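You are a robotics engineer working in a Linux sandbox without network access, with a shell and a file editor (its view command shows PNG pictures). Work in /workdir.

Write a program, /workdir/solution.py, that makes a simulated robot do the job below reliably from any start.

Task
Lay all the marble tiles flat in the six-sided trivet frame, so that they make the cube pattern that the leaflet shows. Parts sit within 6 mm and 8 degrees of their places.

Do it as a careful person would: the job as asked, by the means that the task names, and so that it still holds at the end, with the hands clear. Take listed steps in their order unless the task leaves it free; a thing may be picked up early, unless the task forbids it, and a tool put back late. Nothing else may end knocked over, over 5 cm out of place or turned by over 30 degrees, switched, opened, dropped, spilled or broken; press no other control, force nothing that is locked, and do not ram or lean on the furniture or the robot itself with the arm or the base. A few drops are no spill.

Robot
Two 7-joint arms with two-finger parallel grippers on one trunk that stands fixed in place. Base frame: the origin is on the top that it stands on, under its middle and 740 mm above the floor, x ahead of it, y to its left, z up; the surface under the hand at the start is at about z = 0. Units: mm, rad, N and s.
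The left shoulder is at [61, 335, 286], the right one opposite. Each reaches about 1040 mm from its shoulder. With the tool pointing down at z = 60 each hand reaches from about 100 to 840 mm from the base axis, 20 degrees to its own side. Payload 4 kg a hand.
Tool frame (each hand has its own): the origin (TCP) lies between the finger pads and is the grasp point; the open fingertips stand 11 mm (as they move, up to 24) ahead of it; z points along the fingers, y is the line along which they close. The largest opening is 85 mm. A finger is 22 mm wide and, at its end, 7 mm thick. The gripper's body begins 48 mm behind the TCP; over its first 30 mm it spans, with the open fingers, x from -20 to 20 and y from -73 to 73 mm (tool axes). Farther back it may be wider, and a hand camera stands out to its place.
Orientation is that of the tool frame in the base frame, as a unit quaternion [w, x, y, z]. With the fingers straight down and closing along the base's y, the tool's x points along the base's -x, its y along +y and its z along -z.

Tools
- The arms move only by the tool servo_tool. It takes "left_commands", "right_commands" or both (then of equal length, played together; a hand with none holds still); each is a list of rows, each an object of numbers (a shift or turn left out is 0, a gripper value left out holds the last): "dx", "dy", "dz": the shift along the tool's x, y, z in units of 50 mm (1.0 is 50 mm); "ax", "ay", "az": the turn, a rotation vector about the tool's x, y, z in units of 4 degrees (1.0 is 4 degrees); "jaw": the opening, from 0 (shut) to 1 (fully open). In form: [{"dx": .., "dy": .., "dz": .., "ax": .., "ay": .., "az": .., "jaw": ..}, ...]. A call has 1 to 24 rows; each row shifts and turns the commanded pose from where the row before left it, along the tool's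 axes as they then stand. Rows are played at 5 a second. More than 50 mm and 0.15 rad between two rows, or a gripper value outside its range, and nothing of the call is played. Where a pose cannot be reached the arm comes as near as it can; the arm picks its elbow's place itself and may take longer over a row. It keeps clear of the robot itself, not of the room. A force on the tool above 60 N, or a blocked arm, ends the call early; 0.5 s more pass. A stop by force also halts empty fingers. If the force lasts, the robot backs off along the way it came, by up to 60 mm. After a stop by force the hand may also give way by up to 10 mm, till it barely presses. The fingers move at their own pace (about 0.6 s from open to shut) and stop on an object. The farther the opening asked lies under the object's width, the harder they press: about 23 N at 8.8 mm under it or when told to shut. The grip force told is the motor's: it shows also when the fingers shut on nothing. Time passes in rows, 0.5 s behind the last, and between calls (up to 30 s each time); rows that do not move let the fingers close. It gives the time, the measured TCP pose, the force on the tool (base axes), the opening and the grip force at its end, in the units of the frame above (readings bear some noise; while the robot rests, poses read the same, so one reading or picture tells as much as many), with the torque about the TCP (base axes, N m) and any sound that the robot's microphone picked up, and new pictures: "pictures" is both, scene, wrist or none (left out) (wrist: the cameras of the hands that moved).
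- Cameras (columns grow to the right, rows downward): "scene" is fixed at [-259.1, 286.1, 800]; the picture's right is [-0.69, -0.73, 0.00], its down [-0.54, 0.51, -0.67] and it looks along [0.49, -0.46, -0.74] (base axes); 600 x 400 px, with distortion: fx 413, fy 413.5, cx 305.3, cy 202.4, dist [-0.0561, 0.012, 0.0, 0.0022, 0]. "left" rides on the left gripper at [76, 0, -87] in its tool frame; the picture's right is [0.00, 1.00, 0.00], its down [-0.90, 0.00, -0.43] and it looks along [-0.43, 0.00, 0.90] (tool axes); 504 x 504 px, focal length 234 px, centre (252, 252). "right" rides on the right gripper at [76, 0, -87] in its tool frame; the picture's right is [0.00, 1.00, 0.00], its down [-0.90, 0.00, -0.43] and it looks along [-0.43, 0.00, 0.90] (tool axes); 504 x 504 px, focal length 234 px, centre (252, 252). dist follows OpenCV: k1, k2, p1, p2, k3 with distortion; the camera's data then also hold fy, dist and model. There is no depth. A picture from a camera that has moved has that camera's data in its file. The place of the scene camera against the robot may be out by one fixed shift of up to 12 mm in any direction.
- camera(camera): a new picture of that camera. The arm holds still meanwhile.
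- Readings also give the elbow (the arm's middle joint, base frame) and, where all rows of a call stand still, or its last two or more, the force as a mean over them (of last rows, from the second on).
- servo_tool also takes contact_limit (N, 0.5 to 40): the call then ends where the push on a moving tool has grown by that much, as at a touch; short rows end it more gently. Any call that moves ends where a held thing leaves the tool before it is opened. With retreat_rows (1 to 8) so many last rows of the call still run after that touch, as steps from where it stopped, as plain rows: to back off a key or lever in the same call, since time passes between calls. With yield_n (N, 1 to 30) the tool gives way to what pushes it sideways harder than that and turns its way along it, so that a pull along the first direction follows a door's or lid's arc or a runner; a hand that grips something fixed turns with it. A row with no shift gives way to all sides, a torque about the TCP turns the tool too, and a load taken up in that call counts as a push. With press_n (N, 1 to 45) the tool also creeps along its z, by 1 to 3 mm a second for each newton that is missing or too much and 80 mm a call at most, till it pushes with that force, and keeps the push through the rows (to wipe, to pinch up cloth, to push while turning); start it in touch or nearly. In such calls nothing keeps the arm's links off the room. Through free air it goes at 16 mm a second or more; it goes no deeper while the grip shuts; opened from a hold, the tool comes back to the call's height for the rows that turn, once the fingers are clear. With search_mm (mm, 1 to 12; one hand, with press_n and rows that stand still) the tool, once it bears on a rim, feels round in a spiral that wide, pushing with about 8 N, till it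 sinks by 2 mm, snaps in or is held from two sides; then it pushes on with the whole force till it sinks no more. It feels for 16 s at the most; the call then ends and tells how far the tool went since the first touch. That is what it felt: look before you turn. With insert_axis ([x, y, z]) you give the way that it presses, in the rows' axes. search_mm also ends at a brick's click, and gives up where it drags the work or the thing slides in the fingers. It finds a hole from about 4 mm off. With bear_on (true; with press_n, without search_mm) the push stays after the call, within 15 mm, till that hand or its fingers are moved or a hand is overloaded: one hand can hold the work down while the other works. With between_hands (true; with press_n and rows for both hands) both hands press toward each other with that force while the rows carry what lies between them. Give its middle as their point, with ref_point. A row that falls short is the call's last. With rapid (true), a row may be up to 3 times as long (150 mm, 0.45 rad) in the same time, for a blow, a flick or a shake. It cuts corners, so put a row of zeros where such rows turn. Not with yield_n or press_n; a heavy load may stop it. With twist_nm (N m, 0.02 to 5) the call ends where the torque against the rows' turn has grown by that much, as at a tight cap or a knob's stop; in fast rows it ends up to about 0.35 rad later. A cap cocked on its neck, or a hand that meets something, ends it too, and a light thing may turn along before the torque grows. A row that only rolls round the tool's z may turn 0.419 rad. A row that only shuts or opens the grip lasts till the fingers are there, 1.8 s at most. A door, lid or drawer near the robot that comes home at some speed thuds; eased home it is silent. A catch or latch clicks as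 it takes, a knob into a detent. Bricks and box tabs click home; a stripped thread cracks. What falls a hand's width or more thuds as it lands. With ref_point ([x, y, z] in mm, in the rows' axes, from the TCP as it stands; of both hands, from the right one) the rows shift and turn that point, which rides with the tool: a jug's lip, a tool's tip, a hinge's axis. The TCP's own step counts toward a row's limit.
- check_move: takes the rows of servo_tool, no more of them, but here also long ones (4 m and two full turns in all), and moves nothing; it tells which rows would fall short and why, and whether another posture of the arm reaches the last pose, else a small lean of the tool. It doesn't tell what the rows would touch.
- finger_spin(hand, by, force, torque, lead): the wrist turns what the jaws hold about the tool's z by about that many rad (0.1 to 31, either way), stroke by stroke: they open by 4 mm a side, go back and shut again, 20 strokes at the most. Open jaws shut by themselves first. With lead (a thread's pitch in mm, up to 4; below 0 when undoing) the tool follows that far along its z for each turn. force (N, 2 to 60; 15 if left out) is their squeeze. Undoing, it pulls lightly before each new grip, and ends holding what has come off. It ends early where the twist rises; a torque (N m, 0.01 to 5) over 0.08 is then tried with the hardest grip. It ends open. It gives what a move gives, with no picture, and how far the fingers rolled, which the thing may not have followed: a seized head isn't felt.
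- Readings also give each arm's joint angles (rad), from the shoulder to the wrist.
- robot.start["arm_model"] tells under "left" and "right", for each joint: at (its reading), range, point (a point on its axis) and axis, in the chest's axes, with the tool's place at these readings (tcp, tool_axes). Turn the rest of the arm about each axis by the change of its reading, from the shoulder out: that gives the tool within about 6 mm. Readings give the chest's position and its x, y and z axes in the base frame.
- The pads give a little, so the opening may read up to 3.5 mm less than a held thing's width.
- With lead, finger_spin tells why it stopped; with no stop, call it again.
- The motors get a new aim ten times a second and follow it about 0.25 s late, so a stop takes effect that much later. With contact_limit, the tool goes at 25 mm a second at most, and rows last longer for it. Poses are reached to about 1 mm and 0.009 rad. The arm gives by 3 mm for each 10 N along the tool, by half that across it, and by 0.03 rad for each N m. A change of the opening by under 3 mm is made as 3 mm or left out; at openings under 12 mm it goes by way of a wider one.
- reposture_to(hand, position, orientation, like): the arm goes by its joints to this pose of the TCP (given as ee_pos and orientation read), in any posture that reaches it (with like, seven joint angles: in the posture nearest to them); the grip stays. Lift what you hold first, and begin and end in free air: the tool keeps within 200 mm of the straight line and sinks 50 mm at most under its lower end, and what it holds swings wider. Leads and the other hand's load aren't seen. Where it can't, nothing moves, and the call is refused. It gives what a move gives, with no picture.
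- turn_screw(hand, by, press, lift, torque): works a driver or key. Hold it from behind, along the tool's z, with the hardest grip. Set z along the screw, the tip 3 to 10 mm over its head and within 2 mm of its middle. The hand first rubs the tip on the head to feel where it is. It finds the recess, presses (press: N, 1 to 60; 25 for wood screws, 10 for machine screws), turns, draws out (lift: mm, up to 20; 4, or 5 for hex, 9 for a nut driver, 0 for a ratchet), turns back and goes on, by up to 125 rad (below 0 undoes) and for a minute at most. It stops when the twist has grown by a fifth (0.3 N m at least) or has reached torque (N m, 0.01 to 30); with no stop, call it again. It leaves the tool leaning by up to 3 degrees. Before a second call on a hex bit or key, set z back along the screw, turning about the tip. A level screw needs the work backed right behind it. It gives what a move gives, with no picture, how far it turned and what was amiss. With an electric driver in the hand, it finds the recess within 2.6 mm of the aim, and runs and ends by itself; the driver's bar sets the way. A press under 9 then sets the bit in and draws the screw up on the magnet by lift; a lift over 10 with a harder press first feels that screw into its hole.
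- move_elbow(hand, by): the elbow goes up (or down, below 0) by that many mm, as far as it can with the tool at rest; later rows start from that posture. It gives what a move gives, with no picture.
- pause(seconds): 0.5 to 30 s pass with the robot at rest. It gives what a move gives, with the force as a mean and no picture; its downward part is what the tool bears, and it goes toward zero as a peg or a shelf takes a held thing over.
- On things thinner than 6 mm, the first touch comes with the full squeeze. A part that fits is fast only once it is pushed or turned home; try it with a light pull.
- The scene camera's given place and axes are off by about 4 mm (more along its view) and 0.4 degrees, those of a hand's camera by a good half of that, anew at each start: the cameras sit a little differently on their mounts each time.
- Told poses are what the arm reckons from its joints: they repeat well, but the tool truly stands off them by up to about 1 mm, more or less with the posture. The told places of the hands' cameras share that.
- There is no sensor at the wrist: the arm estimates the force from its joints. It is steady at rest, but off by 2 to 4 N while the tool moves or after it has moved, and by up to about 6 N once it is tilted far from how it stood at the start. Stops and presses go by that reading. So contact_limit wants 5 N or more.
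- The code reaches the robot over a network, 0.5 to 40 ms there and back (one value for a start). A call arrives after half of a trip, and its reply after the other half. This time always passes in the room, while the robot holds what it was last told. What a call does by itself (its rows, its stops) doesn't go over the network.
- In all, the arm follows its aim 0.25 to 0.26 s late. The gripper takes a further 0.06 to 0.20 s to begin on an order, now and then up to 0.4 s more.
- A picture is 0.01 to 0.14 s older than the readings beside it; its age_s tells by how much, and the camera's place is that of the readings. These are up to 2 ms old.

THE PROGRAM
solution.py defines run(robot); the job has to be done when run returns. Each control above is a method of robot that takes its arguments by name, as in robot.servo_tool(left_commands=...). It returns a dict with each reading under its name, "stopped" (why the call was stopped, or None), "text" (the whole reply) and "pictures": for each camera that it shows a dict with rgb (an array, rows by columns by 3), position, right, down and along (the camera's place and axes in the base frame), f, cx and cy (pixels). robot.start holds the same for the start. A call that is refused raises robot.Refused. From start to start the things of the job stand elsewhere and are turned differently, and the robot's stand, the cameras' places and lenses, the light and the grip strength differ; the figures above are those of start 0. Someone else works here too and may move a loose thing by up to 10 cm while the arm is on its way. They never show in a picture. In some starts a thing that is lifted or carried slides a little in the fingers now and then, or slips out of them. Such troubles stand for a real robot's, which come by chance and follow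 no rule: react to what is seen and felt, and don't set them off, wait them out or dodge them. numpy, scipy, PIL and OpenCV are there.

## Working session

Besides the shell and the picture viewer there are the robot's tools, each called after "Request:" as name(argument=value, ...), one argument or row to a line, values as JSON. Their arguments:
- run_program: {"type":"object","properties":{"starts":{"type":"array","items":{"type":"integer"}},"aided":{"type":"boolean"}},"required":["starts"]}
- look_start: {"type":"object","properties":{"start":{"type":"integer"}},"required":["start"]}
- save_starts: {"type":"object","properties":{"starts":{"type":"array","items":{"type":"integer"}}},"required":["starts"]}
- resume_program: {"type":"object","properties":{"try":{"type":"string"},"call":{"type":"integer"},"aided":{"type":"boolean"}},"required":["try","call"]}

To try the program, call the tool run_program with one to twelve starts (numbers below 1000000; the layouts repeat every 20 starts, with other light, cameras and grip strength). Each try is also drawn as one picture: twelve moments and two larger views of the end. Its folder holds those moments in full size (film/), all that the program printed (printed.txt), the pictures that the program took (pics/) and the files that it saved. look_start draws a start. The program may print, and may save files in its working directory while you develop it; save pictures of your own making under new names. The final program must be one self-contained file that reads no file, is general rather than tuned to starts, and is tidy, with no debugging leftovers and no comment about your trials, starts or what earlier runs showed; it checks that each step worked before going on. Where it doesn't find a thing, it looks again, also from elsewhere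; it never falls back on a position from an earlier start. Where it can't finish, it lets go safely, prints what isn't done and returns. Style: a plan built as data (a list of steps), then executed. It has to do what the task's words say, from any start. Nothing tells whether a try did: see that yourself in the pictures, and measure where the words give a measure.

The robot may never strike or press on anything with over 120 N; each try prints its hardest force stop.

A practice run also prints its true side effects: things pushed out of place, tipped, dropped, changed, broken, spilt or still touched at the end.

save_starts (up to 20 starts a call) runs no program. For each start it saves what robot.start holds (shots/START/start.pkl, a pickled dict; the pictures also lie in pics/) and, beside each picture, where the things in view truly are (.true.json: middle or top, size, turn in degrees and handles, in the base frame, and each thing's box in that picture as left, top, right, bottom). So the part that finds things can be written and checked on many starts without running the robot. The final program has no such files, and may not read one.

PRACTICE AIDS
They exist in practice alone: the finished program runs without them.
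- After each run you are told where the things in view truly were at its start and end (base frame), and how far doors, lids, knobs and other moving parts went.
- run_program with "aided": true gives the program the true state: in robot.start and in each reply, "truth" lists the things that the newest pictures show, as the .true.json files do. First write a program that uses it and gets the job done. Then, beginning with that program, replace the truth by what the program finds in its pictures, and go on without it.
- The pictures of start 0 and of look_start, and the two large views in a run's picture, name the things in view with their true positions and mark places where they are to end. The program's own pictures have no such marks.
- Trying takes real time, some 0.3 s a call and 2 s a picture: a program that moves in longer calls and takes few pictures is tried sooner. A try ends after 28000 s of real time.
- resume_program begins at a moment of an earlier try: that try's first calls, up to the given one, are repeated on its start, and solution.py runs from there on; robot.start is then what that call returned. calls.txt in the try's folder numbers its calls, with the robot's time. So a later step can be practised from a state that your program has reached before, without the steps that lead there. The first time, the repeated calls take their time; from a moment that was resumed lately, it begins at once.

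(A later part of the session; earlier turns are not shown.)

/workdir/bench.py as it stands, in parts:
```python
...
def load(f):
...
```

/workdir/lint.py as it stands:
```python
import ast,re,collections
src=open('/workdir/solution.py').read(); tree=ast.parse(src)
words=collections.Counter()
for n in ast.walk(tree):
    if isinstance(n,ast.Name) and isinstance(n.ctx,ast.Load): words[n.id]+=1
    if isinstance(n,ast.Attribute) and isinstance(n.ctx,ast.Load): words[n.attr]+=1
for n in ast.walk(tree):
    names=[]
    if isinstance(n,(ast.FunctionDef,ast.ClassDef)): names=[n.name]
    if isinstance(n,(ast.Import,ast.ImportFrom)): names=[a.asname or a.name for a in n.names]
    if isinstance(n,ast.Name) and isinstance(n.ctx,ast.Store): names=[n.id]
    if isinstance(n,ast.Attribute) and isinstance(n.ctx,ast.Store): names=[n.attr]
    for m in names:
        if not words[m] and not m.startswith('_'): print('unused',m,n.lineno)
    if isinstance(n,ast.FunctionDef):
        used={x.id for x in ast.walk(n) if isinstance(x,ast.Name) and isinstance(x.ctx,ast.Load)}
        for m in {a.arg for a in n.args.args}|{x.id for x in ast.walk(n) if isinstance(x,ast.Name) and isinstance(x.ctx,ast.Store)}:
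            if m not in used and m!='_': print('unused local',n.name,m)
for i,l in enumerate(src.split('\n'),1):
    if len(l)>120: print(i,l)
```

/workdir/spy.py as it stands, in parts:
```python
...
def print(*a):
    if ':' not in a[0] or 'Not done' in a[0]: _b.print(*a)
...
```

View /workdir/runs/016_start1404/film.png

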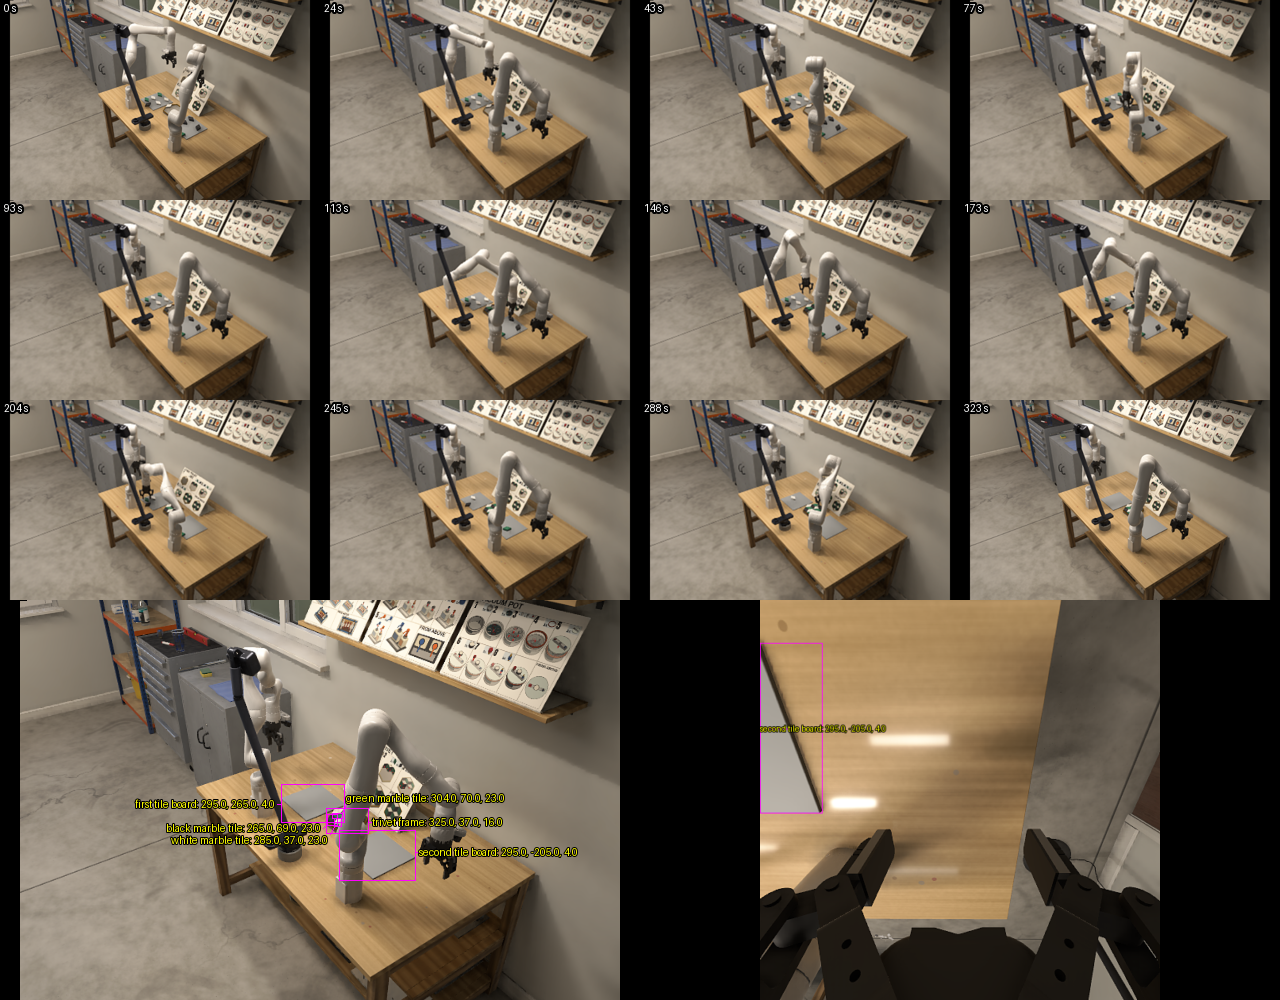

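View /workdir/runs/016_start1404/pics/251_right.png

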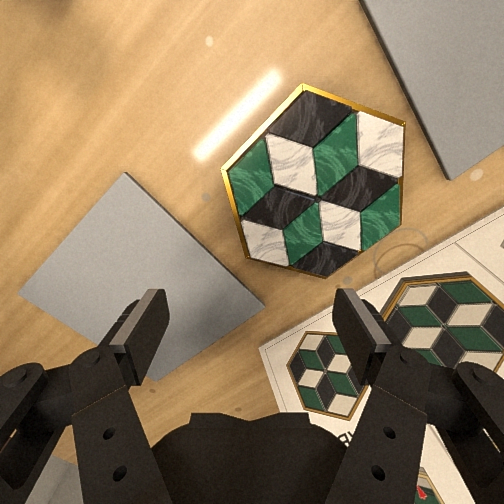

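Request:
run_program(
  starts=[2010,2111,2212,2313,2414,2515,2616,2717,2818,2919],
)

```text
start 2010: the program ran to its end; ended at 272 s after 195 calls; force stops 0; side effects: none; picture: runs/017_start2010/film.png
truly, at the start (base frame, mm): trivet frame middle [355.0, 30.0, 16.0], turned -87.0 degrees; white marble tile middle [343.0, 267.0, 17.0], turned -13.0 degrees; white marble tile middle [345.0, 185.0, 17.0], turned -86.0 degrees; white marble tile middle [420.0, 210.0, 17.0], turned -90.0 degrees; green marble tile middle [267.0, 368.0, 17.0], turned -172.0 degrees; green marble tile middle [263.0, -159.0, 17.0], turned -90.0 degrees; green marble tile middle [235.0, -251.0, 17.0], turned 101.0 degrees; green marble tile middle [420.0, 320.0, 17.0], turned -91.0 degrees; black marble tile middle [348.0, -237.0, 17.0], turned 12.0 degrees; black marble tile middle [245.0, 206.0, 17.0], turned -64.0 degrees; black marble tile middle [338.0, -155.0, 17.0], turned -80.0 degrees; black marble tile middle [413.0, -150.0, 17.0], turned -82.0 degrees; second tile board middle [342.0, -210.0, 4.0], turned -86.0 degrees; first tile board middle [345.0, 265.0, 4.0], turned -90.0 degrees; trivet leaflet middle [626.0, 98.0, 133.0], turned -94.0 degrees
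truly, at the end (base frame, mm): trivet frame middle [355.0, 30.0, 16.0], turned -87.0 degrees; white marble tile middle [288.0, 27.0, 23.0], turned -87.0 degrees; white marble tile middle [353.0, 69.0, 23.0], turned -87.0 degrees; white marble tile middle [357.0, -8.0, 23.0], turned -87.0 degrees; green marble tile middle [322.0, 9.0, 23.0], turned -147.0 degrees; green marble tile middle [388.0, 52.0, 23.0], turned -147.0 degrees; green marble tile middle [318.0, 87.0, 23.0], turned 32.0 degrees; green marble tile middle [391.0, -26.0, 23.0], turned -146.0 degrees; black marble tile middle [385.0, 90.0, 23.0], turned -27.0 degrees; black marble tile middle [324.0, -30.0, 23.0], turned -27.0 degrees; black marble tile middle [321.0, 48.0, 23.0], turned -27.0 degrees; black marble tile middle [389.0, 13.0, 23.0], turned -27.0 degrees; first tile board middle [345.0, 265.0, 4.0], turned -90.0 degrees; second tile board middle [342.0, -210.0, 4.0], turned -86.0 degrees
All tiles lie in the frame in the cube pattern.

start 2111: the program ran to its end; ended at 283 s after 201 calls; force stops 0; side effects: none; picture: runs/017_start2111/film.png
truly, at the start (base frame, mm): trivet frame middle [358.0, -40.0, 16.0], turned -91.0 degrees; white marble tile middle [345.0, 270.0, 17.0], turned -86.0 degrees; white marble tile middle [345.0, 160.0, 17.0], turned -86.0 degrees; white marble tile middle [420.0, 160.0, 17.0], turned -90.0 degrees; green marble tile middle [270.0, 270.0, 17.0], turned -93.0 degrees; green marble tile middle [245.0, -211.0, 17.0], turned 17.0 degrees; green marble tile middle [288.0, -367.0, 17.0], turned -83.0 degrees; green marble tile middle [446.0, 333.0, 16.0], turned -114.0 degrees; black marble tile middle [423.0, -325.0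, 17.0], turned -111.0 degrees; black marble tile middle [266.0, 141.0, 17.0], turned -18.0 degrees; black marble tile middle [345.0, -200.0, 17.0], turned -83.0 degrees; black marble tile middle [420.0, -200.0, 17.0], turned -86.0 degrees; trivet leaflet middle [641.0, 46.0, 133.0], turned -83.0 degrees; first tile board middle [345.0, 215.0, 4.0], turned -90.0 degrees; second tile board middle [345.0, -255.0, 4.0], turned -90.0 degrees
truly, at the end (base frame, mm): trivet frame middle [358.0, -40.0, 16.0], turned -91.0 degrees; white marble tile middle [291.0, -38.0, 23.0], turned -91.0 degrees; white marble tile middle [359.0, -1.0, 23.0], turned -91.0 degrees; white marble tile middle [358.0, -79.0, 23.0], turned -90.0 degrees; green marble tile middle [392.0, -21.0, 23.0], turned -151.0 degrees; green marble tile middle [390.0, -99.0, 23.0], turned 30.0 degrees; green marble tile middle [324.0, -59.0, 23.0], turned 29.0 degrees; green marble tile middle [325.0, 19.0, 23.0], turned -152.0 degrees; black marble tile middle [324.0, -98.0, 23.0], turned -30.0 degrees; black marble tile middle [325.0, -20.0, 23.0], turned -31.0 degrees; black marble tile middle [391.0, -60.0, 23.0], turned -31.0 degrees; black marble tile middle [393.0, 17.0, 23.0], turned -31.0 degrees; second tile board middle [345.0, -255.0, 4.0], turned -90.0 degrees; first tile board middle [345.0, 215.0, 4.0], turned -90.0 degrees
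All tiles lie in the frame in the cube pattern.

start 2212: the program ran to its end; ended at 331 s after 218 calls; force stops 0; side effects: none; picture: runs/017_start2212/film.png
truly, at the start (base frame, mm): trivet frame middle [334.0, 14.0, 16.0], turned -87.0 degrees; white marble tile middle [345.0, 320.0, 17.0], turned -86.0 degrees; white marble tile middle [345.0, 210.0, 17.0], turned -86.0 degrees; white marble tile middle [420.0, 210.0, 17.0], turned -90.0 degrees; green marble tile middle [270.0, 320.0, 17.0], turned -93.0 degrees; green marble tile middle [270.0, -150.0, 17.0], turned -93.0 degrees; green marble tile middle [237.0, -286.0, 17.0], turned 153.0 degrees; green marble tile middle [444.0, 320.0, 17.0], turned 98.0 degrees; black marble tile middle [439.0, -259.0, 17.0], turned 179.0 degrees; black marble tile middle [274.0, 172.0, 17.0], turned -68.0 degrees; black marble tile middle [348.0, -208.0, 17.0], turned -99.0 degrees; black marble tile middle [330.0, -314.0, 17.0], turned -99.0 degrees; second tile board middle [345.0, -205.0, 4.0], turned -90.0 degrees; trivet leaflet middle [633.0, 89.0, 133.0], turned -96.0 degrees; first tile board middle [345.0, 265.0, 4.0], turned -90.0 degrees
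truly, at the end (base frame, mm): trivet frame middle [334.0, 14.0, 16.0], turned -87.0 degrees; white marble tile middle [267.0, 10.0, 23.0], turned -87.0 degrees; white marble tile middle [332.0, 52.0, 23.0], turned -86.0 degrees; white marble tile middle [337.0, -25.0, 23.0], turned -87.0 degrees; green marble tile middle [298.0, 70.0, 23.0], turned -146.0 degrees; green marble tile middle [367.0, 35.0, 23.0], turned -147.0 degrees; green marble tile middle [303.0, -7.0, 23.0], turned -146.0 degrees; green marble tile middle [372.0, -43.0, 23.0], turned 34.0 degrees; black marble tile middle [369.0, -3.0, 23.0], turned 153.0 degrees; black marble tile middle [365.0, 74.0, 23.0], turned -26.0 degrees; black marble tile middle [300.0, 32.0, 23.0], turned -26.0 degrees; black marble tile middle [304.0, -46.0, 23.0], turned -27.0 degrees; first tile board middle [345.0, 265.0, 4.0], turned -90.0 degrees; second tile board middle [345.0, -205.0, 4.0], turned -90.0 degrees
lay tile 6 (white): the white tile isn't where it was seen
All tiles lie in the frame in the cube pattern.

start 2313: the program ran to its end; ended at 332 s after 229 calls; force stops 0; side effects: none; picture: runs/017_start2313/film.png
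truly, at the start (base frame, mm): trivet frame middle [280.0, 30.0, 16.0], turned -90.0 degrees; white marble tile middle [297.0, 321.0, 17.0], turned -85.0 degrees; white marble tile middle [298.0, 211.0, 17.0], turned -85.0 degrees; white marble tile middle [373.0, 212.0, 17.0], turned -90.0 degrees; green marble tile middle [222.0, 321.0, 17.0], turned -92.0 degrees; green marble tile middle [186.0, -122.0, 17.0], turned 134.0 degrees; green marble tile middle [189.0, -232.0, 17.0], turned -35.0 degrees; green marble tile middle [378.0, 362.0, 17.0], turned -154.0 degrees; black marble tile middle [281.0, -253.0, 17.0], turned -87.0 degrees; black marble tile middle [216.0, 234.0, 17.0], turned 12.0 degrees; black marble tile middle [301.0, -140.0, 17.0], turned -134.0 degrees; black marble tile middle [363.0, -273.0, 17.0], turned -56.0 degrees; trivet leaflet middle [558.0, 67.0, 133.0], turned -98.0 degrees; second tile board middle [278.0, -198.0, 4.0], turned -87.0 degrees; first tile board middle [298.0, 266.0, 4.0], turned -89.0 degrees
truly, at the end (base frame, mm): trivet frame middle [280.0, 30.0, 16.0], turned -90.0 degrees; white marble tile middle [213.0, 31.0, 23.0], turned -89.0 degrees; white marble tile middle [281.0, 68.0, 23.0], turned -90.0 degrees; white marble tile middle [281.0, -8.0, 23.0], turned -90.0 degrees; green marble tile middle [247.0, 11.0, 23.0], turned -150.0 degrees; green marble tile middle [247.0, 88.0, 23.0], turned -150.0 degrees; green marble tile middle [312.0, -29.0, 23.0], turned -150.0 degrees; green marble tile middle [314.0, 49.0, 23.0], turned -151.0 degrees; black marble tile middle [314.0, 11.0, 23.0], turned -30.0 degrees; black marble tile middle [247.0, 50.0, 23.0], turned -30.0 degrees; black marble tile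 middle [312.0, 89.0, 23.0], turned 150.0 degrees; black marble tile middle [247.0, -29.0, 23.0], turned -30.0 degrees; first tile board middle [298.0, 266.0, 4.0], turned -89.0 degrees; second tile board middle [278.0, -198.0, 4.0], turned -87.0 degrees
lay tile 3 (black): the black tile isn't where it was seen
lay tile 6 (white): the tile slipped out of the fingers
All tiles lie in the frame in the cube pattern.

start 2414: the program ran to its end; ended at 359 s after 237 calls; force stops 0; side effects: none; picture: runs/017_start2414/film.png
truly, at the start (base frame, mm): trivet frame middle [236.0, 82.0, 16.0], turned -101.0 degrees; white marble tile middle [245.0, 370.0, 17.0], turned -86.0 degrees; white marble tile middle [245.0, 260.0, 17.0], turned -86.0 degrees; white marble tile middle [320.0, 260.0, 17.0], turned -90.0 degrees; green marble tile middle [170.0, 370.0, 17.0], turned -93.0 degrees; green marble tile middle [170.0, -100.0, 17.0], turned -93.0 degrees; green marble tile middle [141.0, -259.0, 17.0], turned -12.0 degrees; green marble tile middle [320.0, 370.0, 17.0], turned -91.0 degrees; black marble tile middle [320.0, -232.0, 17.0], turned -69.0 degrees; black marble tile middle [147.0, 279.0, 17.0], turned 79.0 degrees; black marble tile middle [245.0, -100.0, 17.0], turned -83.0 degrees; black marble tile middle [320.0, -100.0, 17.0], turned -86.0 degrees; trivet leaflet middle [499.0, 106.0, 133.0], turned -90.0 degrees; first tile board middle [245.0, 315.0, 4.0], turned -90.0 degrees; second tile board middle [245.0, -155.0, 4.0], turned -90.0 degrees
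truly, at the end (base frame, mm): trivet frame middle [236.0, 82.0, 16.0], turned -101.0 degrees; white marble tile middle [170.0, 94.0, 23.0], turned -101.0 degrees; white marble tile middle [229.0, 44.0, 23.0], turned -101.0 degrees; white marble tile middle [244.0, 120.0, 23.0], turned -101.0 degrees; green marble tile middle [200.0, 69.0, 23.0], turned -161.0 degrees; green marble tile middle [259.0, 19.0, 23.0], turned 18.0 degrees; green marble tile middle [215.0, 146.0, 23.0], turned -161.0 degrees; green marble tile middle [273.0, 95.0, 23.0], turned -161.0 degrees; black marble tile middle [208.0, 107.0, 23.0], turned -41.0 degrees; black marble tile middle [193.0, 32.0, 23.0], turned 139.0 degrees; black marble tile middle [265.0, 58.0, 23.0], turned -40.0 degrees; black marble tile middle [280.0, 133.0, 23.0], turned -41.0 degrees; first tile board middle [245.0, 315.0, 4.0], turned -90.0 degrees; second tile board middle [245.0, -155.0, 4.0], turned -90.0 degrees
All tiles lie in the frame in the cube pattern.

start 2515: the program ran to its end; ended at 351 s after 231 calls; force stops 0; side effects: none; picture: runs/017_start2515/film.png
truly, at the start (base frame, mm): trivet frame middle [244.0, 29.0, 16.0], turned -87.0 degrees; white marble tile middle [245.0, 320.0, 17.0], turned -85.0 degrees; white marble tile middle [245.0, 210.0, 17.0], turned -86.0 degrees; white marble tile middle [320.0, 210.0, 17.0], turned -90.0 degrees; green marble tile middle [170.0, 320.0, 17.0], turned -93.0 degrees; green marble tile middle [165.0, -167.0, 17.0], turned -142.0 degrees; green marble tile middle [320.0, -299.0, 17.0], turned -57.0 degrees; green marble tile middle [320.0, 320.0, 17.0], turned -91.0 degrees; black marble tile middle [239.0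, -314.0, 17.0], turned 78.0 degrees; black marble tile middle [157.0, 178.0, 17.0], turned -106.0 degrees; black marble tile middle [246.0, -149.0, 17.0], turned -83.0 degrees; black marble tile middle [321.0, -149.0, 17.0], turned -85.0 degrees; trivet leaflet middle [532.0, 82.0, 133.0], turned -91.0 degrees; second tile board middle [247.0, -204.0, 4.0], turned -90.0 degrees; first tile board middle [245.0, 265.0, 4.0], turned -90.0 degrees
truly, at the end (base frame, mm): trivet frame middle [244.0, 29.0, 16.0], turned -87.0 degrees; white marble tile middle [177.0, 25.0, 23.0], turned -86.0 degrees; white marble tile middle [247.0, -10.0, 23.0], turned -87.0 degrees; white marble tile middle [243.0, 69.0, 23.0], turned -86.0 degrees; green marble tile middle [214.0, 11.0, 23.0], turned 34.0 degrees; green marble tile middle [206.0, 86.0, 23.0], turned -146.0 degrees; green marble tile middle [277.0, 51.0, 23.0], turned 33.0 degrees; green marble tile middle [281.0, -27.0, 23.0], turned -147.0 degrees; black marble tile middle [215.0, -32.0, 23.0], turned 153.0 degrees; black marble tile middle [210.0, 49.0, 23.0], turned -26.0 degrees; black marble tile middle [279.0, 13.0, 23.0], turned -27.0 degrees; black marble tile middle [274.0, 89.0, 23.0], turned -26.0 degrees; first tile board middle [245.0, 265.0, 4.0], turned -90.0 degrees; second tile board middle [247.0, -204.0, 4.0], turned -90.0 degrees
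lay tile 7 (black): the tile slipped out of the fingers
lay tile 10 (black): the left hand didn't get where it was sent
All tiles lie in the frame in the cube pattern.

start 2616: the program ran to its end; ended at 460 s after 283 calls; force stops 0; side effects: none; picture: runs/017_start2616/film.png
truly, at the start (base frame, mm): trivet frame middle [227.0, 93.0, 16.0], turned -90.0 degrees; white marble tile middle [236.0, 367.0, 17.0], turned -85.0 degrees; white marble tile middle [236.0, 257.0, 17.0], turned -86.0 degrees; white marble tile middle [309.0, 242.0, 17.0], turned -103.0 degrees; green marble tile middle [161.0, 367.0, 17.0], turned -93.0 degrees; green marble tile middle [133.0, -93.0, 17.0], turned 122.0 degrees; green marble tile middle [320.0, -250.0, 17.0], turned -5.0 degrees; green marble tile middle [335.0, 388.0, 17.0], turned -30.0 degrees; black marble tile middle [159.0, -194.0, 17.0], turned 89.0 degrees; black marble tile middle [161.0, 257.0, 17.0], turned -89.0 degrees; black marble tile middle [242.0, -115.0, 17.0], turned -63.0 degrees; black marble tile middle [320.0, -100.0, 17.0], turned -86.0 degrees; trivet leaflet middle [536.0, 118.0, 133.0], turned -101.0 degrees; second tile board middle [245.0, -155.0, 4.0], turned -90.0 degrees; first tile board middle [236.0, 312.0, 4.0], turned -90.0 degrees
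truly, at the end (base frame, mm): trivet frame middle [227.0, 93.0, 16.0], turned -90.0 degrees; white marble tile middle [159.0, 93.0, 23.0], turned -90.0 degrees; white marble tile middle [227.0, 54.0, 23.0], turned -90.0 degrees; white marble tile middle [227.0, 132.0, 23.0], turned -90.0 degrees; green marble tile middle [193.0, 74.0, 23.0], turned -150.0 degrees; green marble tile middle [193.0, 152.0, 23.0], turned -150.0 degrees; green marble tile middle [260.0, 113.0, 23.0], turned 30.0 degrees; green marble tile middle [260.0, 35.0, 23.0], turned 30.0 degrees; black marble tile middle [194.0, 113.0, 23.0], turned 151.0 degrees; black marble tile middle [193.0, 35.0, 23.0], turned -30.0 degrees; black marble tile middle [261.0, 74.0, 23.0], turned -30.0 degrees; black marble tile middle [261.0, 151.0, 23.0], turned -30.0 degrees; first tile board middle [236.0, 312.0, 4.0], turned -90.0 degrees; second tile board middle [245.0, -155.0, 4.0], turned -90.0 degrees
lay tile 5 (white): the tile slipped out of the fingers
lay tile 10 (black): the tile slipped out of the fingers
All tiles lie in the frame in the cube pattern.

start 2717: the program ran to its end; ended at 266 s after 192 calls; force stops 0; side effects: none; picture: runs/017_start2717/film.png
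truly, at the start (base frame, mm): trivet frame middle [364.0, -24.0, 16.0], turned -90.0 degrees; white marble tile middle [345.0, 270.0, 17.0], turned -86.0 degrees; white marble tile middle [345.0, 160.0, 17.0], turned -86.0 degrees; white marble tile middle [420.0, 160.0, 17.0], turned -90.0 degrees; green marble tile middle [270.0, 270.0, 17.0], turned -93.0 degrees; green marble tile middle [254.0, -177.0, 17.0], turned 52.0 degrees; green marble tile middle [301.0, -271.0, 17.0], turned -9.0 degrees; green marble tile middle [441.0, 315.0, 17.0], turned 45.0 degrees; black marble tile middle [416.0, -338.0, 17.0], turned 127.0 degrees; black marble tile middle [270.0, 160.0, 17.0], turned -89.0 degrees; black marble tile middle [346.0, -186.0, 17.0], turned -84.0 degrees; black marble tile middle [429.0, -177.0, 17.0], turned -66.0 degrees; first tile board middle [345.0, 215.0, 4.0], turned -90.0 degrees; trivet leaflet middle [665.0, 67.0, 133.0], turned -87.0 degrees; second tile board middle [345.0, -241.0, 4.0], turned -91.0 degrees
truly, at the end (base frame, mm): trivet frame middle [364.0, -24.0, 16.0], turned -90.0 degrees; white marble tile middle [296.0, -24.0, 23.0], turned -89.0 degrees; white marble tile middle [364.0, 14.0, 23.0], turned -90.0 degrees; white marble tile middle [363.0, -63.0, 23.0], turned -90.0 degrees; green marble tile middle [330.0, 34.0, 23.0], turned -150.0 degrees; green marble tile middle [396.0, -82.0, 23.0], turned 30.0 degrees; green marble tile middle [397.0, -5.0, 23.0], turned 30.0 degrees; green marble tile middle [330.0, -43.0, 23.0], turned 30.0 degrees; black marble tile middle [397.0, -43.0, 23.0], turned 149.0 degrees; black marble tile middle [330.0, -83.0, 23.0], turned -30.0 degrees; black marble tile middle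 [330.0, -5.0, 23.0], turned -30.0 degrees; black marble tile middle [397.0, 34.0, 23.0], turned -30.0 degrees; second tile board middle [345.0, -241.0, 4.0], turned -91.0 degrees; first tile board middle [345.0, 215.0, 4.0], turned -90.0 degrees
All tiles lie in the frame in the cube pattern.

start 2818: the program ran to its end; ended at 374 s after 256 calls; force stops 0; side effects: none; picture: runs/017_start2818/film.png
truly, at the start (base frame, mm): trivet frame middle [353.0, 85.0, 16.0], turned -88.0 degrees; white marble tile middle [341.0, 387.0, 17.0], turned -87.0 degrees; white marble tile middle [337.0, 277.0, 17.0], turned -88.0 degrees; white marble tile middle [416.0, 286.0, 17.0], turned -141.0 degrees; green marble tile middle [266.0, 390.0, 17.0], turned -95.0 degrees; green marble tile middle [299.0, -146.0, 17.0], turned -120.0 degrees; green marble tile middle [236.0, -269.0, 17.0], turned -13.0 degrees; green marble tile middle [444.0, 407.0, 17.0], turned 15.0 degrees; black marble tile middle [334.0, -236.0, 17.0], turned -85.0 degrees; black marble tile middle [245.0, 243.0, 17.0], turned 14.0 degrees; black marble tile middle [426.0, -242.0, 17.0], turned 76.0 degrees; black marble tile middle [400.0, -120.0, 17.0], turned -81.0 degrees; second tile board middle [329.0, -181.0, 4.0], turned -85.0 degrees; trivet leaflet middle [606.0, 117.0, 133.0], turned -90.0 degrees; first tile board middle [339.0, 332.0, 4.0], turned -92.0 degrees
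truly, at the end (base frame, mm): trivet frame middle [353.0, 85.0, 16.0], turned -88.0 degrees; white marble tile middle [285.0, 83.0, 23.0], turned -88.0 degrees; white marble tile middle [352.0, 122.0, 23.0], turned -88.0 degrees; white marble tile middle [354.0, 47.0, 23.0], turned 92.0 degrees; green marble tile middle [320.0, 143.0, 23.0], turned -149.0 degrees; green marble tile middle [386.0, 105.0, 23.0], turned -148.0 degrees; green marble tile middle [320.0, 65.0, 23.0], turned 31.0 degrees; green marble tile middle [388.0, 27.0, 23.0], turned 31.0 degrees; black marble tile middle [318.0, 103.0, 23.0], turned -28.0 degrees; black marble tile middle [384.0, 144.0, 23.0], turned -28.0 degrees; black marble tile middle [322.0, 26.0, 23.0], turned 152.0 degrees; black marble tile middle [387.0, 67.0, 23.0], turned -28.0 degrees; first tile board middle [339.0, 332.0, 4.0], turned -92.0 degrees; second tile board middle [329.0, -181.0, 4.0], turned -85.0 degrees
lay tile 2 (green): the tile slipped out of the fingers
lay tile 3 (black): the tile slipped out of the fingers
lay tile 6 (white): the tile slipped out of the fingers
All tiles lie in the frame in the cube pattern.

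start 2919: the program ran to its end; ended at 367 s after 241 calls; force stops 0; side effects: none; picture: runs/017_start2919/film.png
truly, at the start (base frame, mm): trivet frame middle [295.0, -6.0, 16.0], turned -90.0 degrees; white marble tile middle [295.0, 270.0, 17.0], turned -85.0 degrees; white marble tile middle [295.0, 160.0, 17.0], turned -86.0 degrees; white marble tile middle [370.0, 160.0, 17.0], turned -90.0 degrees; green marble tile middle [215.0, 288.0, 17.0], turned -171.0 degrees; green marble tile middle [223.0, -242.0, 17.0], turned 108.0 degrees; green marble tile middle [195.0, -357.0, 17.0], turned 119.0 degrees; green marble tile middle [393.0, 247.0, 17.0], turned 175.0 degrees; black marble tile middle [317.0, -359.0, 17.0], turned -87.0 degrees; black marble tile middle [220.0, 160.0, 17.0], turned -89.0 degrees; black marble tile middle [385.0, -317.0, 17.0], turned -176.0 degrees; black marble tile middle [361.0, -175.0, 17.0], turned -11.0 degrees; trivet leaflet middle [571.0, -40.0, 133.0], turned -99.0 degrees; second tile board middle [294.0, -270.0, 4.0], turned -86.0 degrees; first tile board middle [295.0, 215.0, 4.0], turned -90.0 degrees
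truly, at the end (base frame, mm): trivet frame middle [295.0, -6.0, 16.0], turned -90.0 degrees; white marble tile middle [228.0, -6.0, 23.0], turned -90.0 degrees; white marble tile middle [296.0, 33.0, 23.0], turned -89.0 degrees; white marble tile middle [295.0, -44.0, 23.0], turned -90.0 degrees; green marble tile middle [260.0, 52.0, 23.0], turned -150.0 degrees; green marble tile middle [330.0, -63.0, 23.0], turned 30.0 degrees; green marble tile middle [262.0, -25.0, 23.0], turned -150.0 degrees; green marble tile middle [328.0, 13.0, 23.0], turned -150.0 degrees; black marble tile middle [262.0, 14.0, 23.0], turned -30.0 degrees; black marble tile middle [262.0, -65.0, 23.0], turned -30.0 degrees; black marble tile middle [329.0, -24.0, 23.0], turned 150.0 degrees; black marble tile middle [328.0, 53.0, 23.0], turned -30.0 degrees; second tile board middle [294.0, -270.0, 4.0], turned -86.0 degrees; first tile board middle [295.0, 215.0, 4.0], turned -90.0 degrees
lay tile 4 (green): the green tile isn't where it was seen
lay tile 8 (green): the tile slipped out of the fingers
All tiles lie in the frame in the cube pattern.
```

```bash
cd /workdir && cat > /tmp/chk17.py <<'EOF'
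import numpy as np
D = {
2010:((355,30,-87),"w288,27,-87 w353,69,-87 w357,-8,-87 g322,9,-147 g388,52,-147 g318,87,32 g391,-26,-146 b385,90,-27 b324,-30,-27 b321,48,-27 b389,13,-27"),
2111:((358,-40,-91),"w291,-38,-91 w359,-1,-91 w358,-79,-90 g392,-21,-151 g390,-99,30 g324,-59,29 g325,19,-152 b324,-98,-30 b325,-20,-31 b391,-60,-31 b393,17,-31"),
2212:((334,14,-87),"w267,10,-87 w332,52,-86 w337,-25,-87 g298,70,-146 g367,35,-147 g303,-7,-146 g372,-43,34 b369,-3,153 b365,74,-26 b300,32,-26 b304,-46,-27"),
2313:((280,30,-90),"w213,31,-89 w281,68,-90 w281,-8,-90 g247,11,-150 g247,88,-150 g312,-29,-150 g314,49,-151 b314,11,-30 b247,50,-30 b312,89,150 b247,-29,-30"),
2414:((236,82,-101),"w170,94,-101 w229,44,-101 w244,120,-101 g200,69,-161 g259,19,18 g215,146,-161 g273,95,-161 b208,107,-41 b193,32,139 b265,58,-40 b280,133,-41"),
2515:((244,29,-87),"w177,25,-86 w247,-10,-87 w243,69,-86 g214,11,34 g206,86,-146 g277,51,33 g281,-27,-147 b215,-32,153 b210,49,-26 b279,13,-27 b274,89,-26"),
2616:((227,93,-90),"w159,93,-90 w227,54,-90 w227,132,-90 g193,74,-150 g193,152,-150 g260,113,30 g260,35,30 b194,113,151 b193,35,-30 b261,74,-30 b261,151,-30"),
2717:((364,-24,-90),"w296,-24,-89 w364,14,-90 w363,-63,-90 g330,34,-150 g396,-82,30 g397,-5,30 g330,-43,30 b397,-43,149 b330,-83,-30 b330,-5,-30 b397,34,-30"),
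2818:((353,85,-88),"w285,83,-88 w352,122,-88 w354,47,92 g320,143,-149 g386,105,-148 g320,65,31 g388,27,31 b318,103,-28 b384,144,-28 b322,26,152 b387,67,-28"),
2919:((295,-6,-90),"w228,-6,-90 w296,33,-89 w295,-44,-90 g260,52,-150 g330,-63,30 g262,-25,-150 g328,13,-150 b262,14,-30 b262,-65,-30 b329,-24,150 b328,53,-30"),
}
s=39; h=s*np.sqrt(3)/2
S={'w':([(-2*h,0),(0,s),(0,-s)],-90),'g':([(-h,-s/2),(-h,1.5*s),(h,s/2),(h,-1.5*s)],30),'b':([(-h,s/2),(-h,-1.5*s),(h,-s/2),(h,1.5*s)],-30)}
for k,((x,y,a),t) in D.items():
    r=np.radians(a+90); R=np.array([[np.cos(r),-np.sin(r)],[np.sin(r),np.cos(r)]])
    e=[];ea=[];used=set()
    for w in t.split():
        v=list(map(float,w[1:].split(','))); P=np.array(S[w[0]][0])@R.T+[x,y]
        d=np.hypot(*(P-v[:2]).T); e.append(d.min()); used.add((w[0],d.argmin()))
        ea.append(abs((v[2]-(S[w[0]][1]+a+90)+90)%180-90))
    print(k,len(used),'max mm %.1f'%max(e),'max deg',max(ea))
EOF
python /tmp/chk17.py
python - <<'EOF'
import glob
from PIL import Image, ImageDraw
runs=sorted(glob.glob('/workdir/runs/017_*'))
im=Image.new('RGB',(5*380,2*380))
for i,r in enumerate(runs):
    p=sorted(glob.glob(r+'/pics/*.png'))[-1]
    t=Image.open(p).convert('RGB').resize((380,380)); ImageDraw.Draw(t).text((4,4),r[-4:],fill=(255,0,0))
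    im.paste(t,((i%5)*380,(i//5)*380))
im.save('/tmp/end17.png')
EOF
grep -n "didn't get where" -B22 -A6 solution.py | head -90
cut -c1-200 runs/017_start2515/calls.txt | sed -n 170,215p
```

```text
2010 11 max mm 1.0 max deg 1.0
2111 11 max mm 1.0 max deg 1.0
2212 11 max mm 1.7 max deg 1.0
2313 11 max mm 1.8 max deg 1.0
2414 11 max mm 1.6 max deg 1.0
2515 11 max mm 4.2 max deg 1.0
2616 11 max mm 0.9 max deg 1.0
2717 11 max mm 1.8 max deg 1.0
2818 11 max mm 2.9 max deg 1.0
2919 11 max mm 1.9 max deg 1.0
738-
739-    def move(self, *legs, opening=None, **limits):
740-        """Plays the legs; tells whether nothing stopped the tool or kept it short."""
741-        rows = self.rows(legs) or [{}]
742-        if opening is not None:
743-            rows[0]["jaw"] = opening / FULLY_OPEN
744-        for first in range(0, len(rows), 24):
745-            reply = self.robot.servo_tool(**{self.name + "_commands": rows[first:first + 24]}, **limits)
746-            self.read(reply)
747-            if reply["stopped"] or "out of reach" in reply["text"]:
748-                self.reset_aim()
749-                return False
750-        self.track_aim(legs[-1][0] if legs else self.aim)
751-        return True
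752-
753-    def go(self, *legs, **options):
754-        """Moves to the last goal and makes up for any rest."""
755-        self.move(*legs, **options)
756-        goal = legs[-1][0]
757-        if 2 < np.abs(step_between(goal, self.pose)).max() < 15 and "contact_limit" not in options:
758-            self.move((goal, GENTLE))
759-        if np.abs(step_between(goal, self.pose)).max() > 2.5:
760:            raise Mishap(f"the {self.name} hand didn't get where it was sent")
761-
762-    def stand_ready(self):
763-        """Takes up the posture, elbow on top, in which all headings toward the table are in the last joint's range."""
764-        self.rise()
765-        x, y = self.pose[:2, 3]
766-        self.move((tool_at(np.clip(x, 280, 400), y, 300, heading(self.pose)), FAST))
170 263.6 s servo_tool
171 263.6 s camera
172 264.8 s servo_tool
173 266.2 s servo_tool
174 266.2 s camera
175 270.1 s servo_tool
176 270.2 s check_move
177 274.7 s servo_tool
178 274.7 s camera
179 276.5 s servo_tool
180 278.2 s servo_tool
181 280.4 s servo_tool
182 284.2 s servo_tool
183 284.2 s camera
184 286.0 s servo_tool
185 286.0 s camera
186 287.6 s servo_tool
187 287.6 s camera
188 290.7 s servo_tool
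189 290.8 s camera
190 296.1 s servo_tool
191 296.1 s check_move
192 300.5 s servo_tool
193 300.5 s camera
194 301.5 s servo_tool
195 303.0 s servo_tool
196 303.0 s camera
197 304.5 s servo_tool
198 306.2 s servo_tool
199 306.3 s camera
200 309.8 s servo_tool
201 309.8 s camera
202 312.1 s servo_tool
203 312.1 s camera
204 315.8 s servo_tool
205 315.8 s camera
206 317.7 s servo_tool
207 319.1 s servo_tool
208 319.1 s camera
209 319.5 s check_move
210 322.6 s servo_tool
211 322.6 s camera
212 323.6 s servo_tool
213 325.2 s servo_tool
214 325.2 s camera
215 327.6 s servo_tool
```

View /tmp/end17.png

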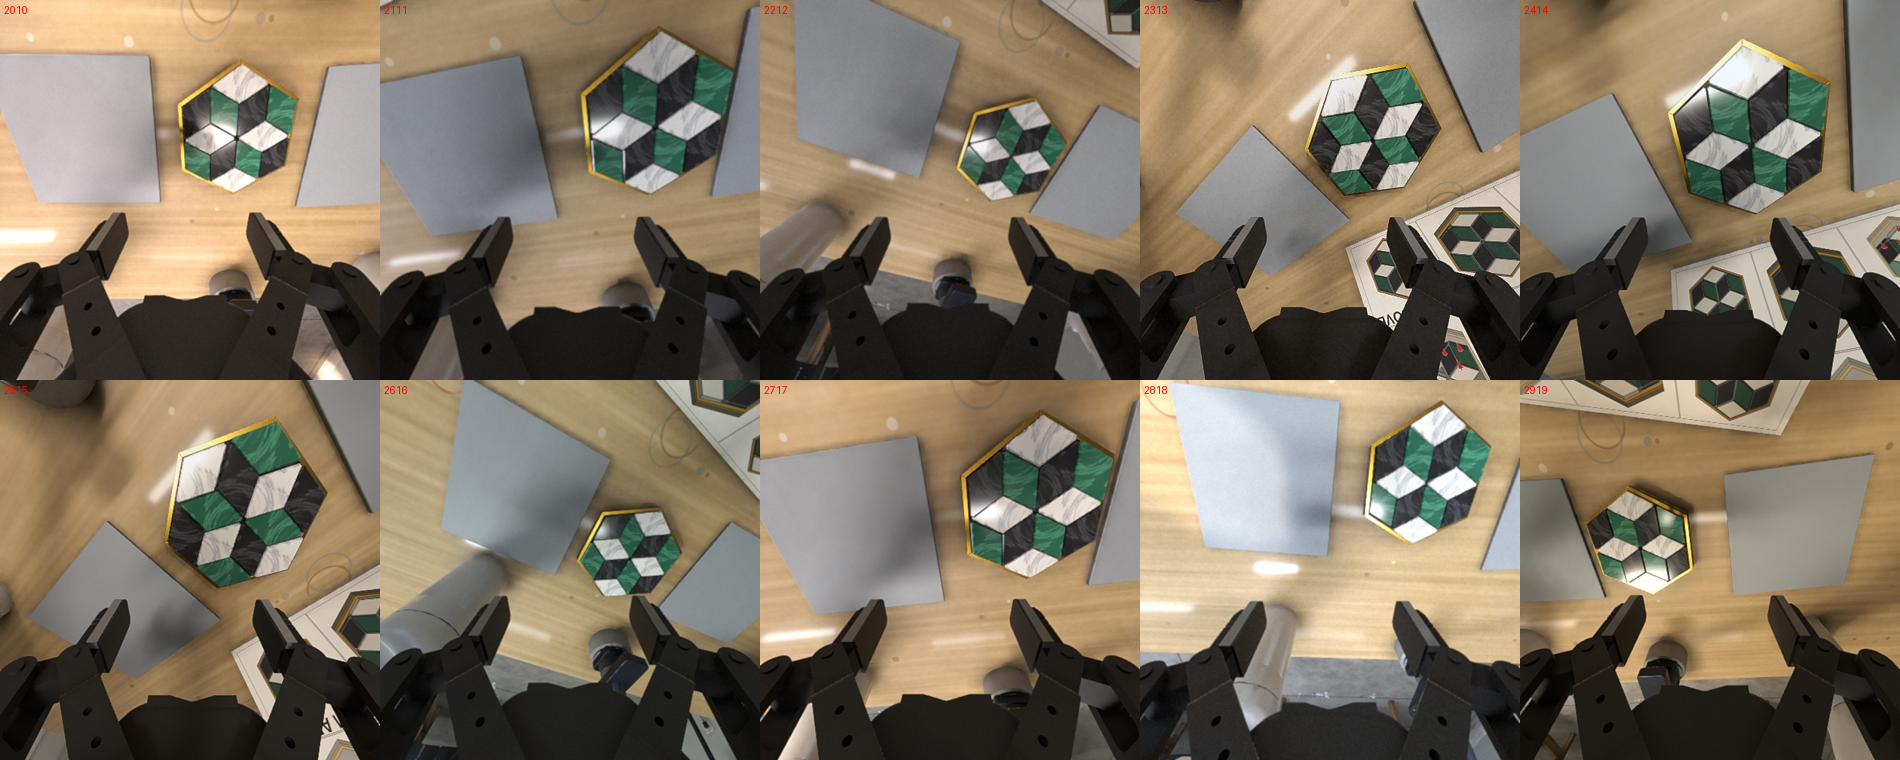

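```bash
cd /workdir && python - <<'EOF'
import glob, json, os
from PIL import Image, ImageDraw
ps=[p for p in sorted(glob.glob('/workdir/runs/017_start2515/pics/*.png')) if 160<=int(os.path.basename(p)[:3])<=208]
n=len(ps); c=6
im=Image.new('RGB',(c*320,((n+c-1)//c)*320))
for i,p in enumerate(ps):
    t=Image.open(p).convert('RGB').resize((320,320)); ImageDraw.Draw(t).text((4,4),os.path.basename(p),fill=(255,0,0))
    im.paste(t,((i%c)*320,(i//c)*320))
    j=json.load(open(p[:-3]+'json')); print(os.path.basename(p), j.get('position'), j.get('along'))
im.save('/tmp/s2515.png')
EOF
grep -v -E "servo_tool$|camera$|check_move$" runs/017_start2515/calls.txt | head; grep -c slipped runs/01[67]_*/printed.txt; python lint.py; md5sum solution.py; diff -q solution.py runs/017_start2515/solution.py; grep -n -E "open\(|truth|imwrite|pickle|np\.load|np\.save" solution.py
```

```text
161_left.png [181.8, 82.8, 112.9] [-0.1448, 0.5942, -0.7912]
164_left.png [304.1, 52.4, 144.9] [-0.6069, -0.0326, -0.7941]
167_left.png [307.7, 52.4, 127.7] [-0.6065, -0.0323, -0.7944]
170_left.png [313.0, 52.3, 180.8] [-0.6054, -0.0336, -0.7952]
173_left.png [264.6, -152.4, 172.2] [-0.6021, -0.0819, -0.7943]
176_left.png [261.3, -153.0, 113.0] [-0.6015, -0.0888, -0.794]
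180_left.png [303.9, 94.8, 144.7] [-0.6086, -0.0354, -0.7927]
182_left.png [308.4, 91.8, 122.7] [-0.6496, -0.0436, -0.759]
185_left.png [314.6, 91.9, 175.1] [-0.6514, -0.0413, -0.7576]
190_right.png [216.3, 229.6, 172.4] [-0.2745, 0.5429, -0.7937]
193_right.png [212.5, 231.7, 112.0] [-0.2705, 0.5467, -0.7925]
196_right.png [251.3, 94.5, 144.9] [-0.2705, -0.5435, -0.7946]
198_right.png [256.7, 98.9, 125.2] [-0.2767, -0.5491, -0.7886]
202_right.png [258.3, 103.5, 178.9] [-0.2764, -0.5484, -0.7892]
206_left.png [301.4, -108.3, 198.8] [-0.3157, 0.1053, -0.943]
2 9.6 s reposture_to
4 18.2 s reposture_to
16 33.6 s reposture_to
57 115.3 s reposture_to
runs/016_start1000/printed.txt:0
runs/016_start1101/printed.txt:4
runs/016_start1202/printed.txt:0
runs/016_start1303/printed.txt:0
runs/016_start1404/printed.txt:1
runs/016_start1505/printed.txt:0
runs/016_start1606/printed.txt:0
runs/016_start1707/printed.txt:0
runs/016_start1808/printed.txt:1
runs/016_start1909/printed.txt:1
runs/017_start2010/printed.txt:0
runs/017_start2111/printed.txt:0
runs/017_start2212/printed.txt:0
runs/017_start2313/printed.txt:1
runs/017_start2414/printed.txt:0
runs/017_start2515/printed.txt:1
runs/017_start2616/printed.txt:2
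runs/017_start2717/printed.txt:0
runs/017_start2818/printed.txt:3
runs/017_start2919/printed.txt:1
764a50b5a0e61d26e55023431f3d343c  solution.py
```

View /tmp/s2515.png

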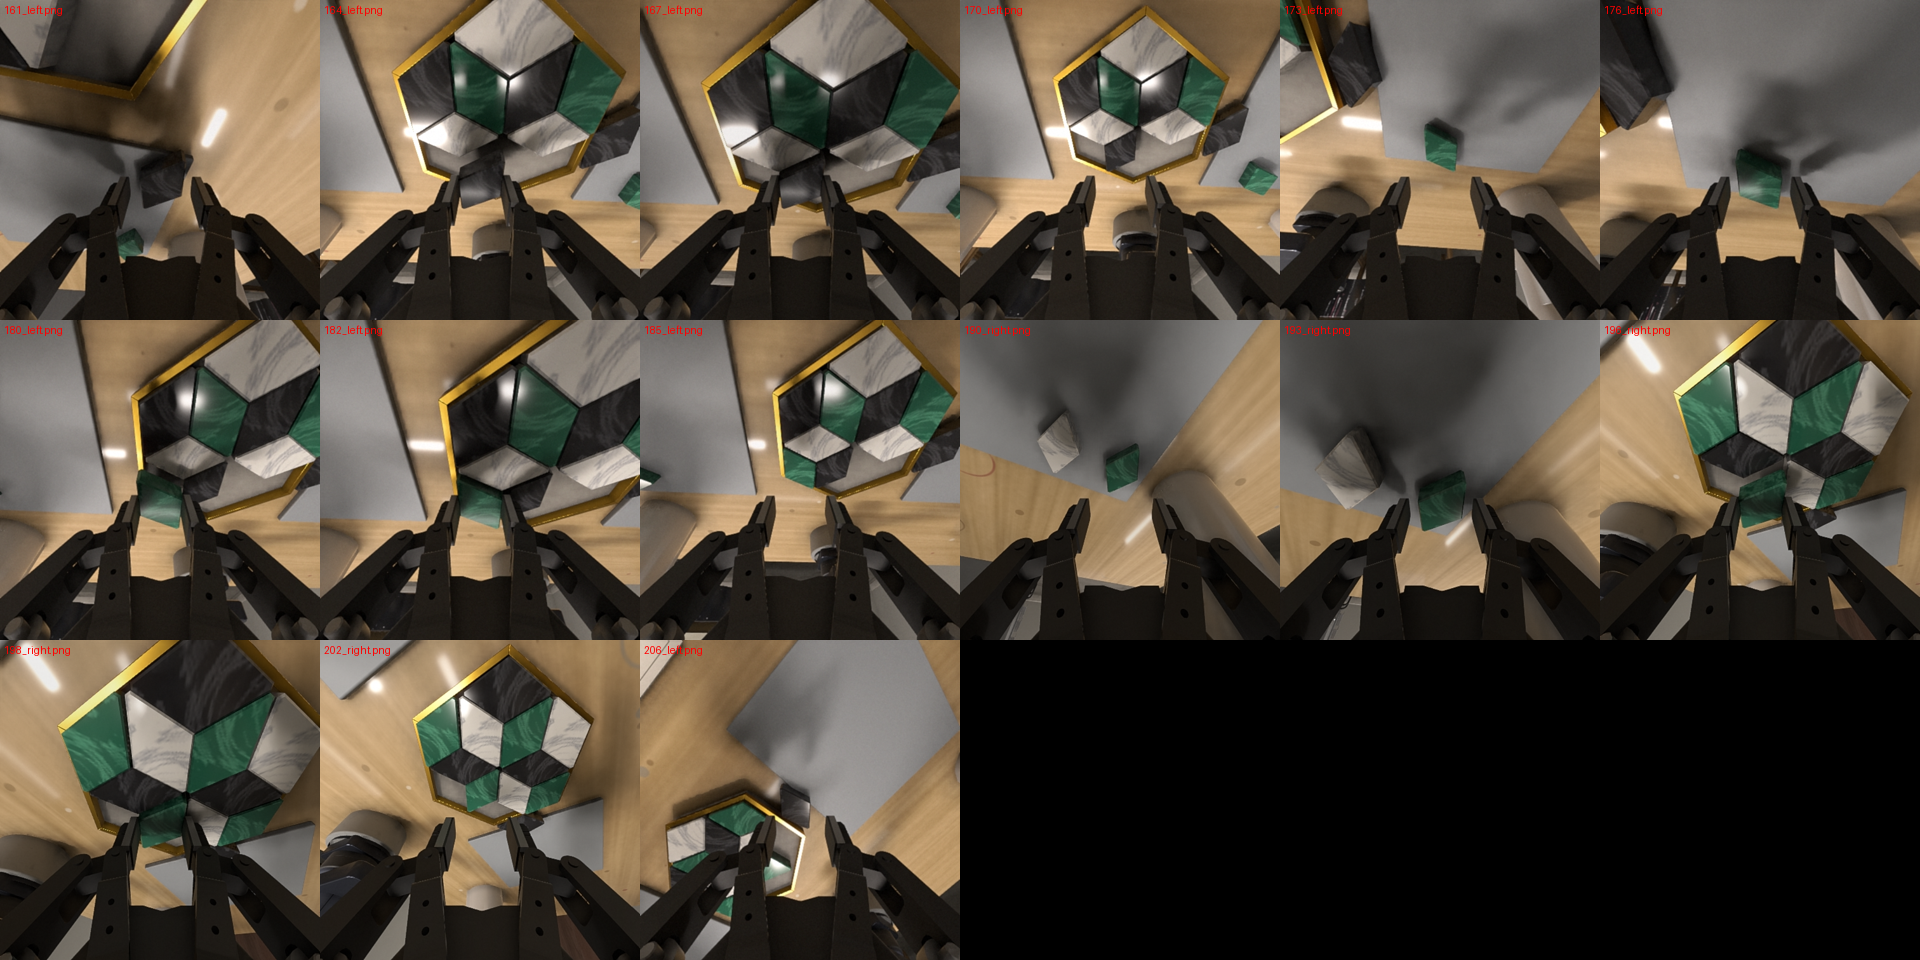

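```bash
cd /workdir && python - <<'EOF'
import glob, json, os
from PIL import Image, ImageDraw
ps=[p for p in sorted(glob.glob('/workdir/runs/017_start2515/pics/*.png')) if 206<=int(os.path.basename(p)[:3])<=250]
n=len(ps); c=6
im=Image.new('RGB',(c*320,((n+c-1)//c)*320))
for i,p in enumerate(ps):
    t=Image.open(p).convert('RGB').resize((320,320)); ImageDraw.Draw(t).text((4,4),os.path.basename(p),fill=(255,0,0))
    im.paste(t,((i%c)*320,(i//c)*320))
    j=json.load(open(p[:-3]+'json')); print(os.path.basename(p), j.get('position'), j.get('along'))
im.save('/tmp/s2515b.png')
EOF
```

```text
206_left.png [301.4, -108.3, 198.8] [-0.3157, 0.1053, -0.943]
212_left.png [202.7, -197.5, 252.7] [0.4046, 0.1536, -0.9015]
214_left.png [161.0, 9.0, 318.2] [0.377, 0.2155, -0.9007]
216_left.png [258.2, -132.5, 286.0] [0.1592, 0.4021, -0.9017]
218_left.png [382.1, 8.2, 311.0] [-0.4006, 0.1576, -0.9026]
223_right.png [186.2, 0.9, 170.3] [0.332, -0.5231, -0.785]
226_right.png [192.6, -11.7, 118.2] [0.2901, -0.4685, -0.8345]
229_right.png [172.5, 23.0, 158.9] [0.2569, -0.3866, -0.8857]
231_right.png [175.6, 25.5, 139.9] [0.2567, -0.387, -0.8856]
234_right.png [174.2, 19.6, 155.6] [0.2566, -0.3868, -0.8857]
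236_right.png [175.7, 25.0, 140.2] [0.2573, -0.3848, -0.8864]
239_right.png [175.0, 24.9, 194.7] [0.2576, -0.3836, -0.8868]
242_right.png [220.0, 357.9, 202.9] [0.1328, -0.196, -0.9715]
245_right.png [214.3, 361.8, 142.1] [0.135, -0.1944, -0.9716]
249_right.png [143.0, 67.3, 174.4] [0.1315, -0.1957, -0.9718]
```

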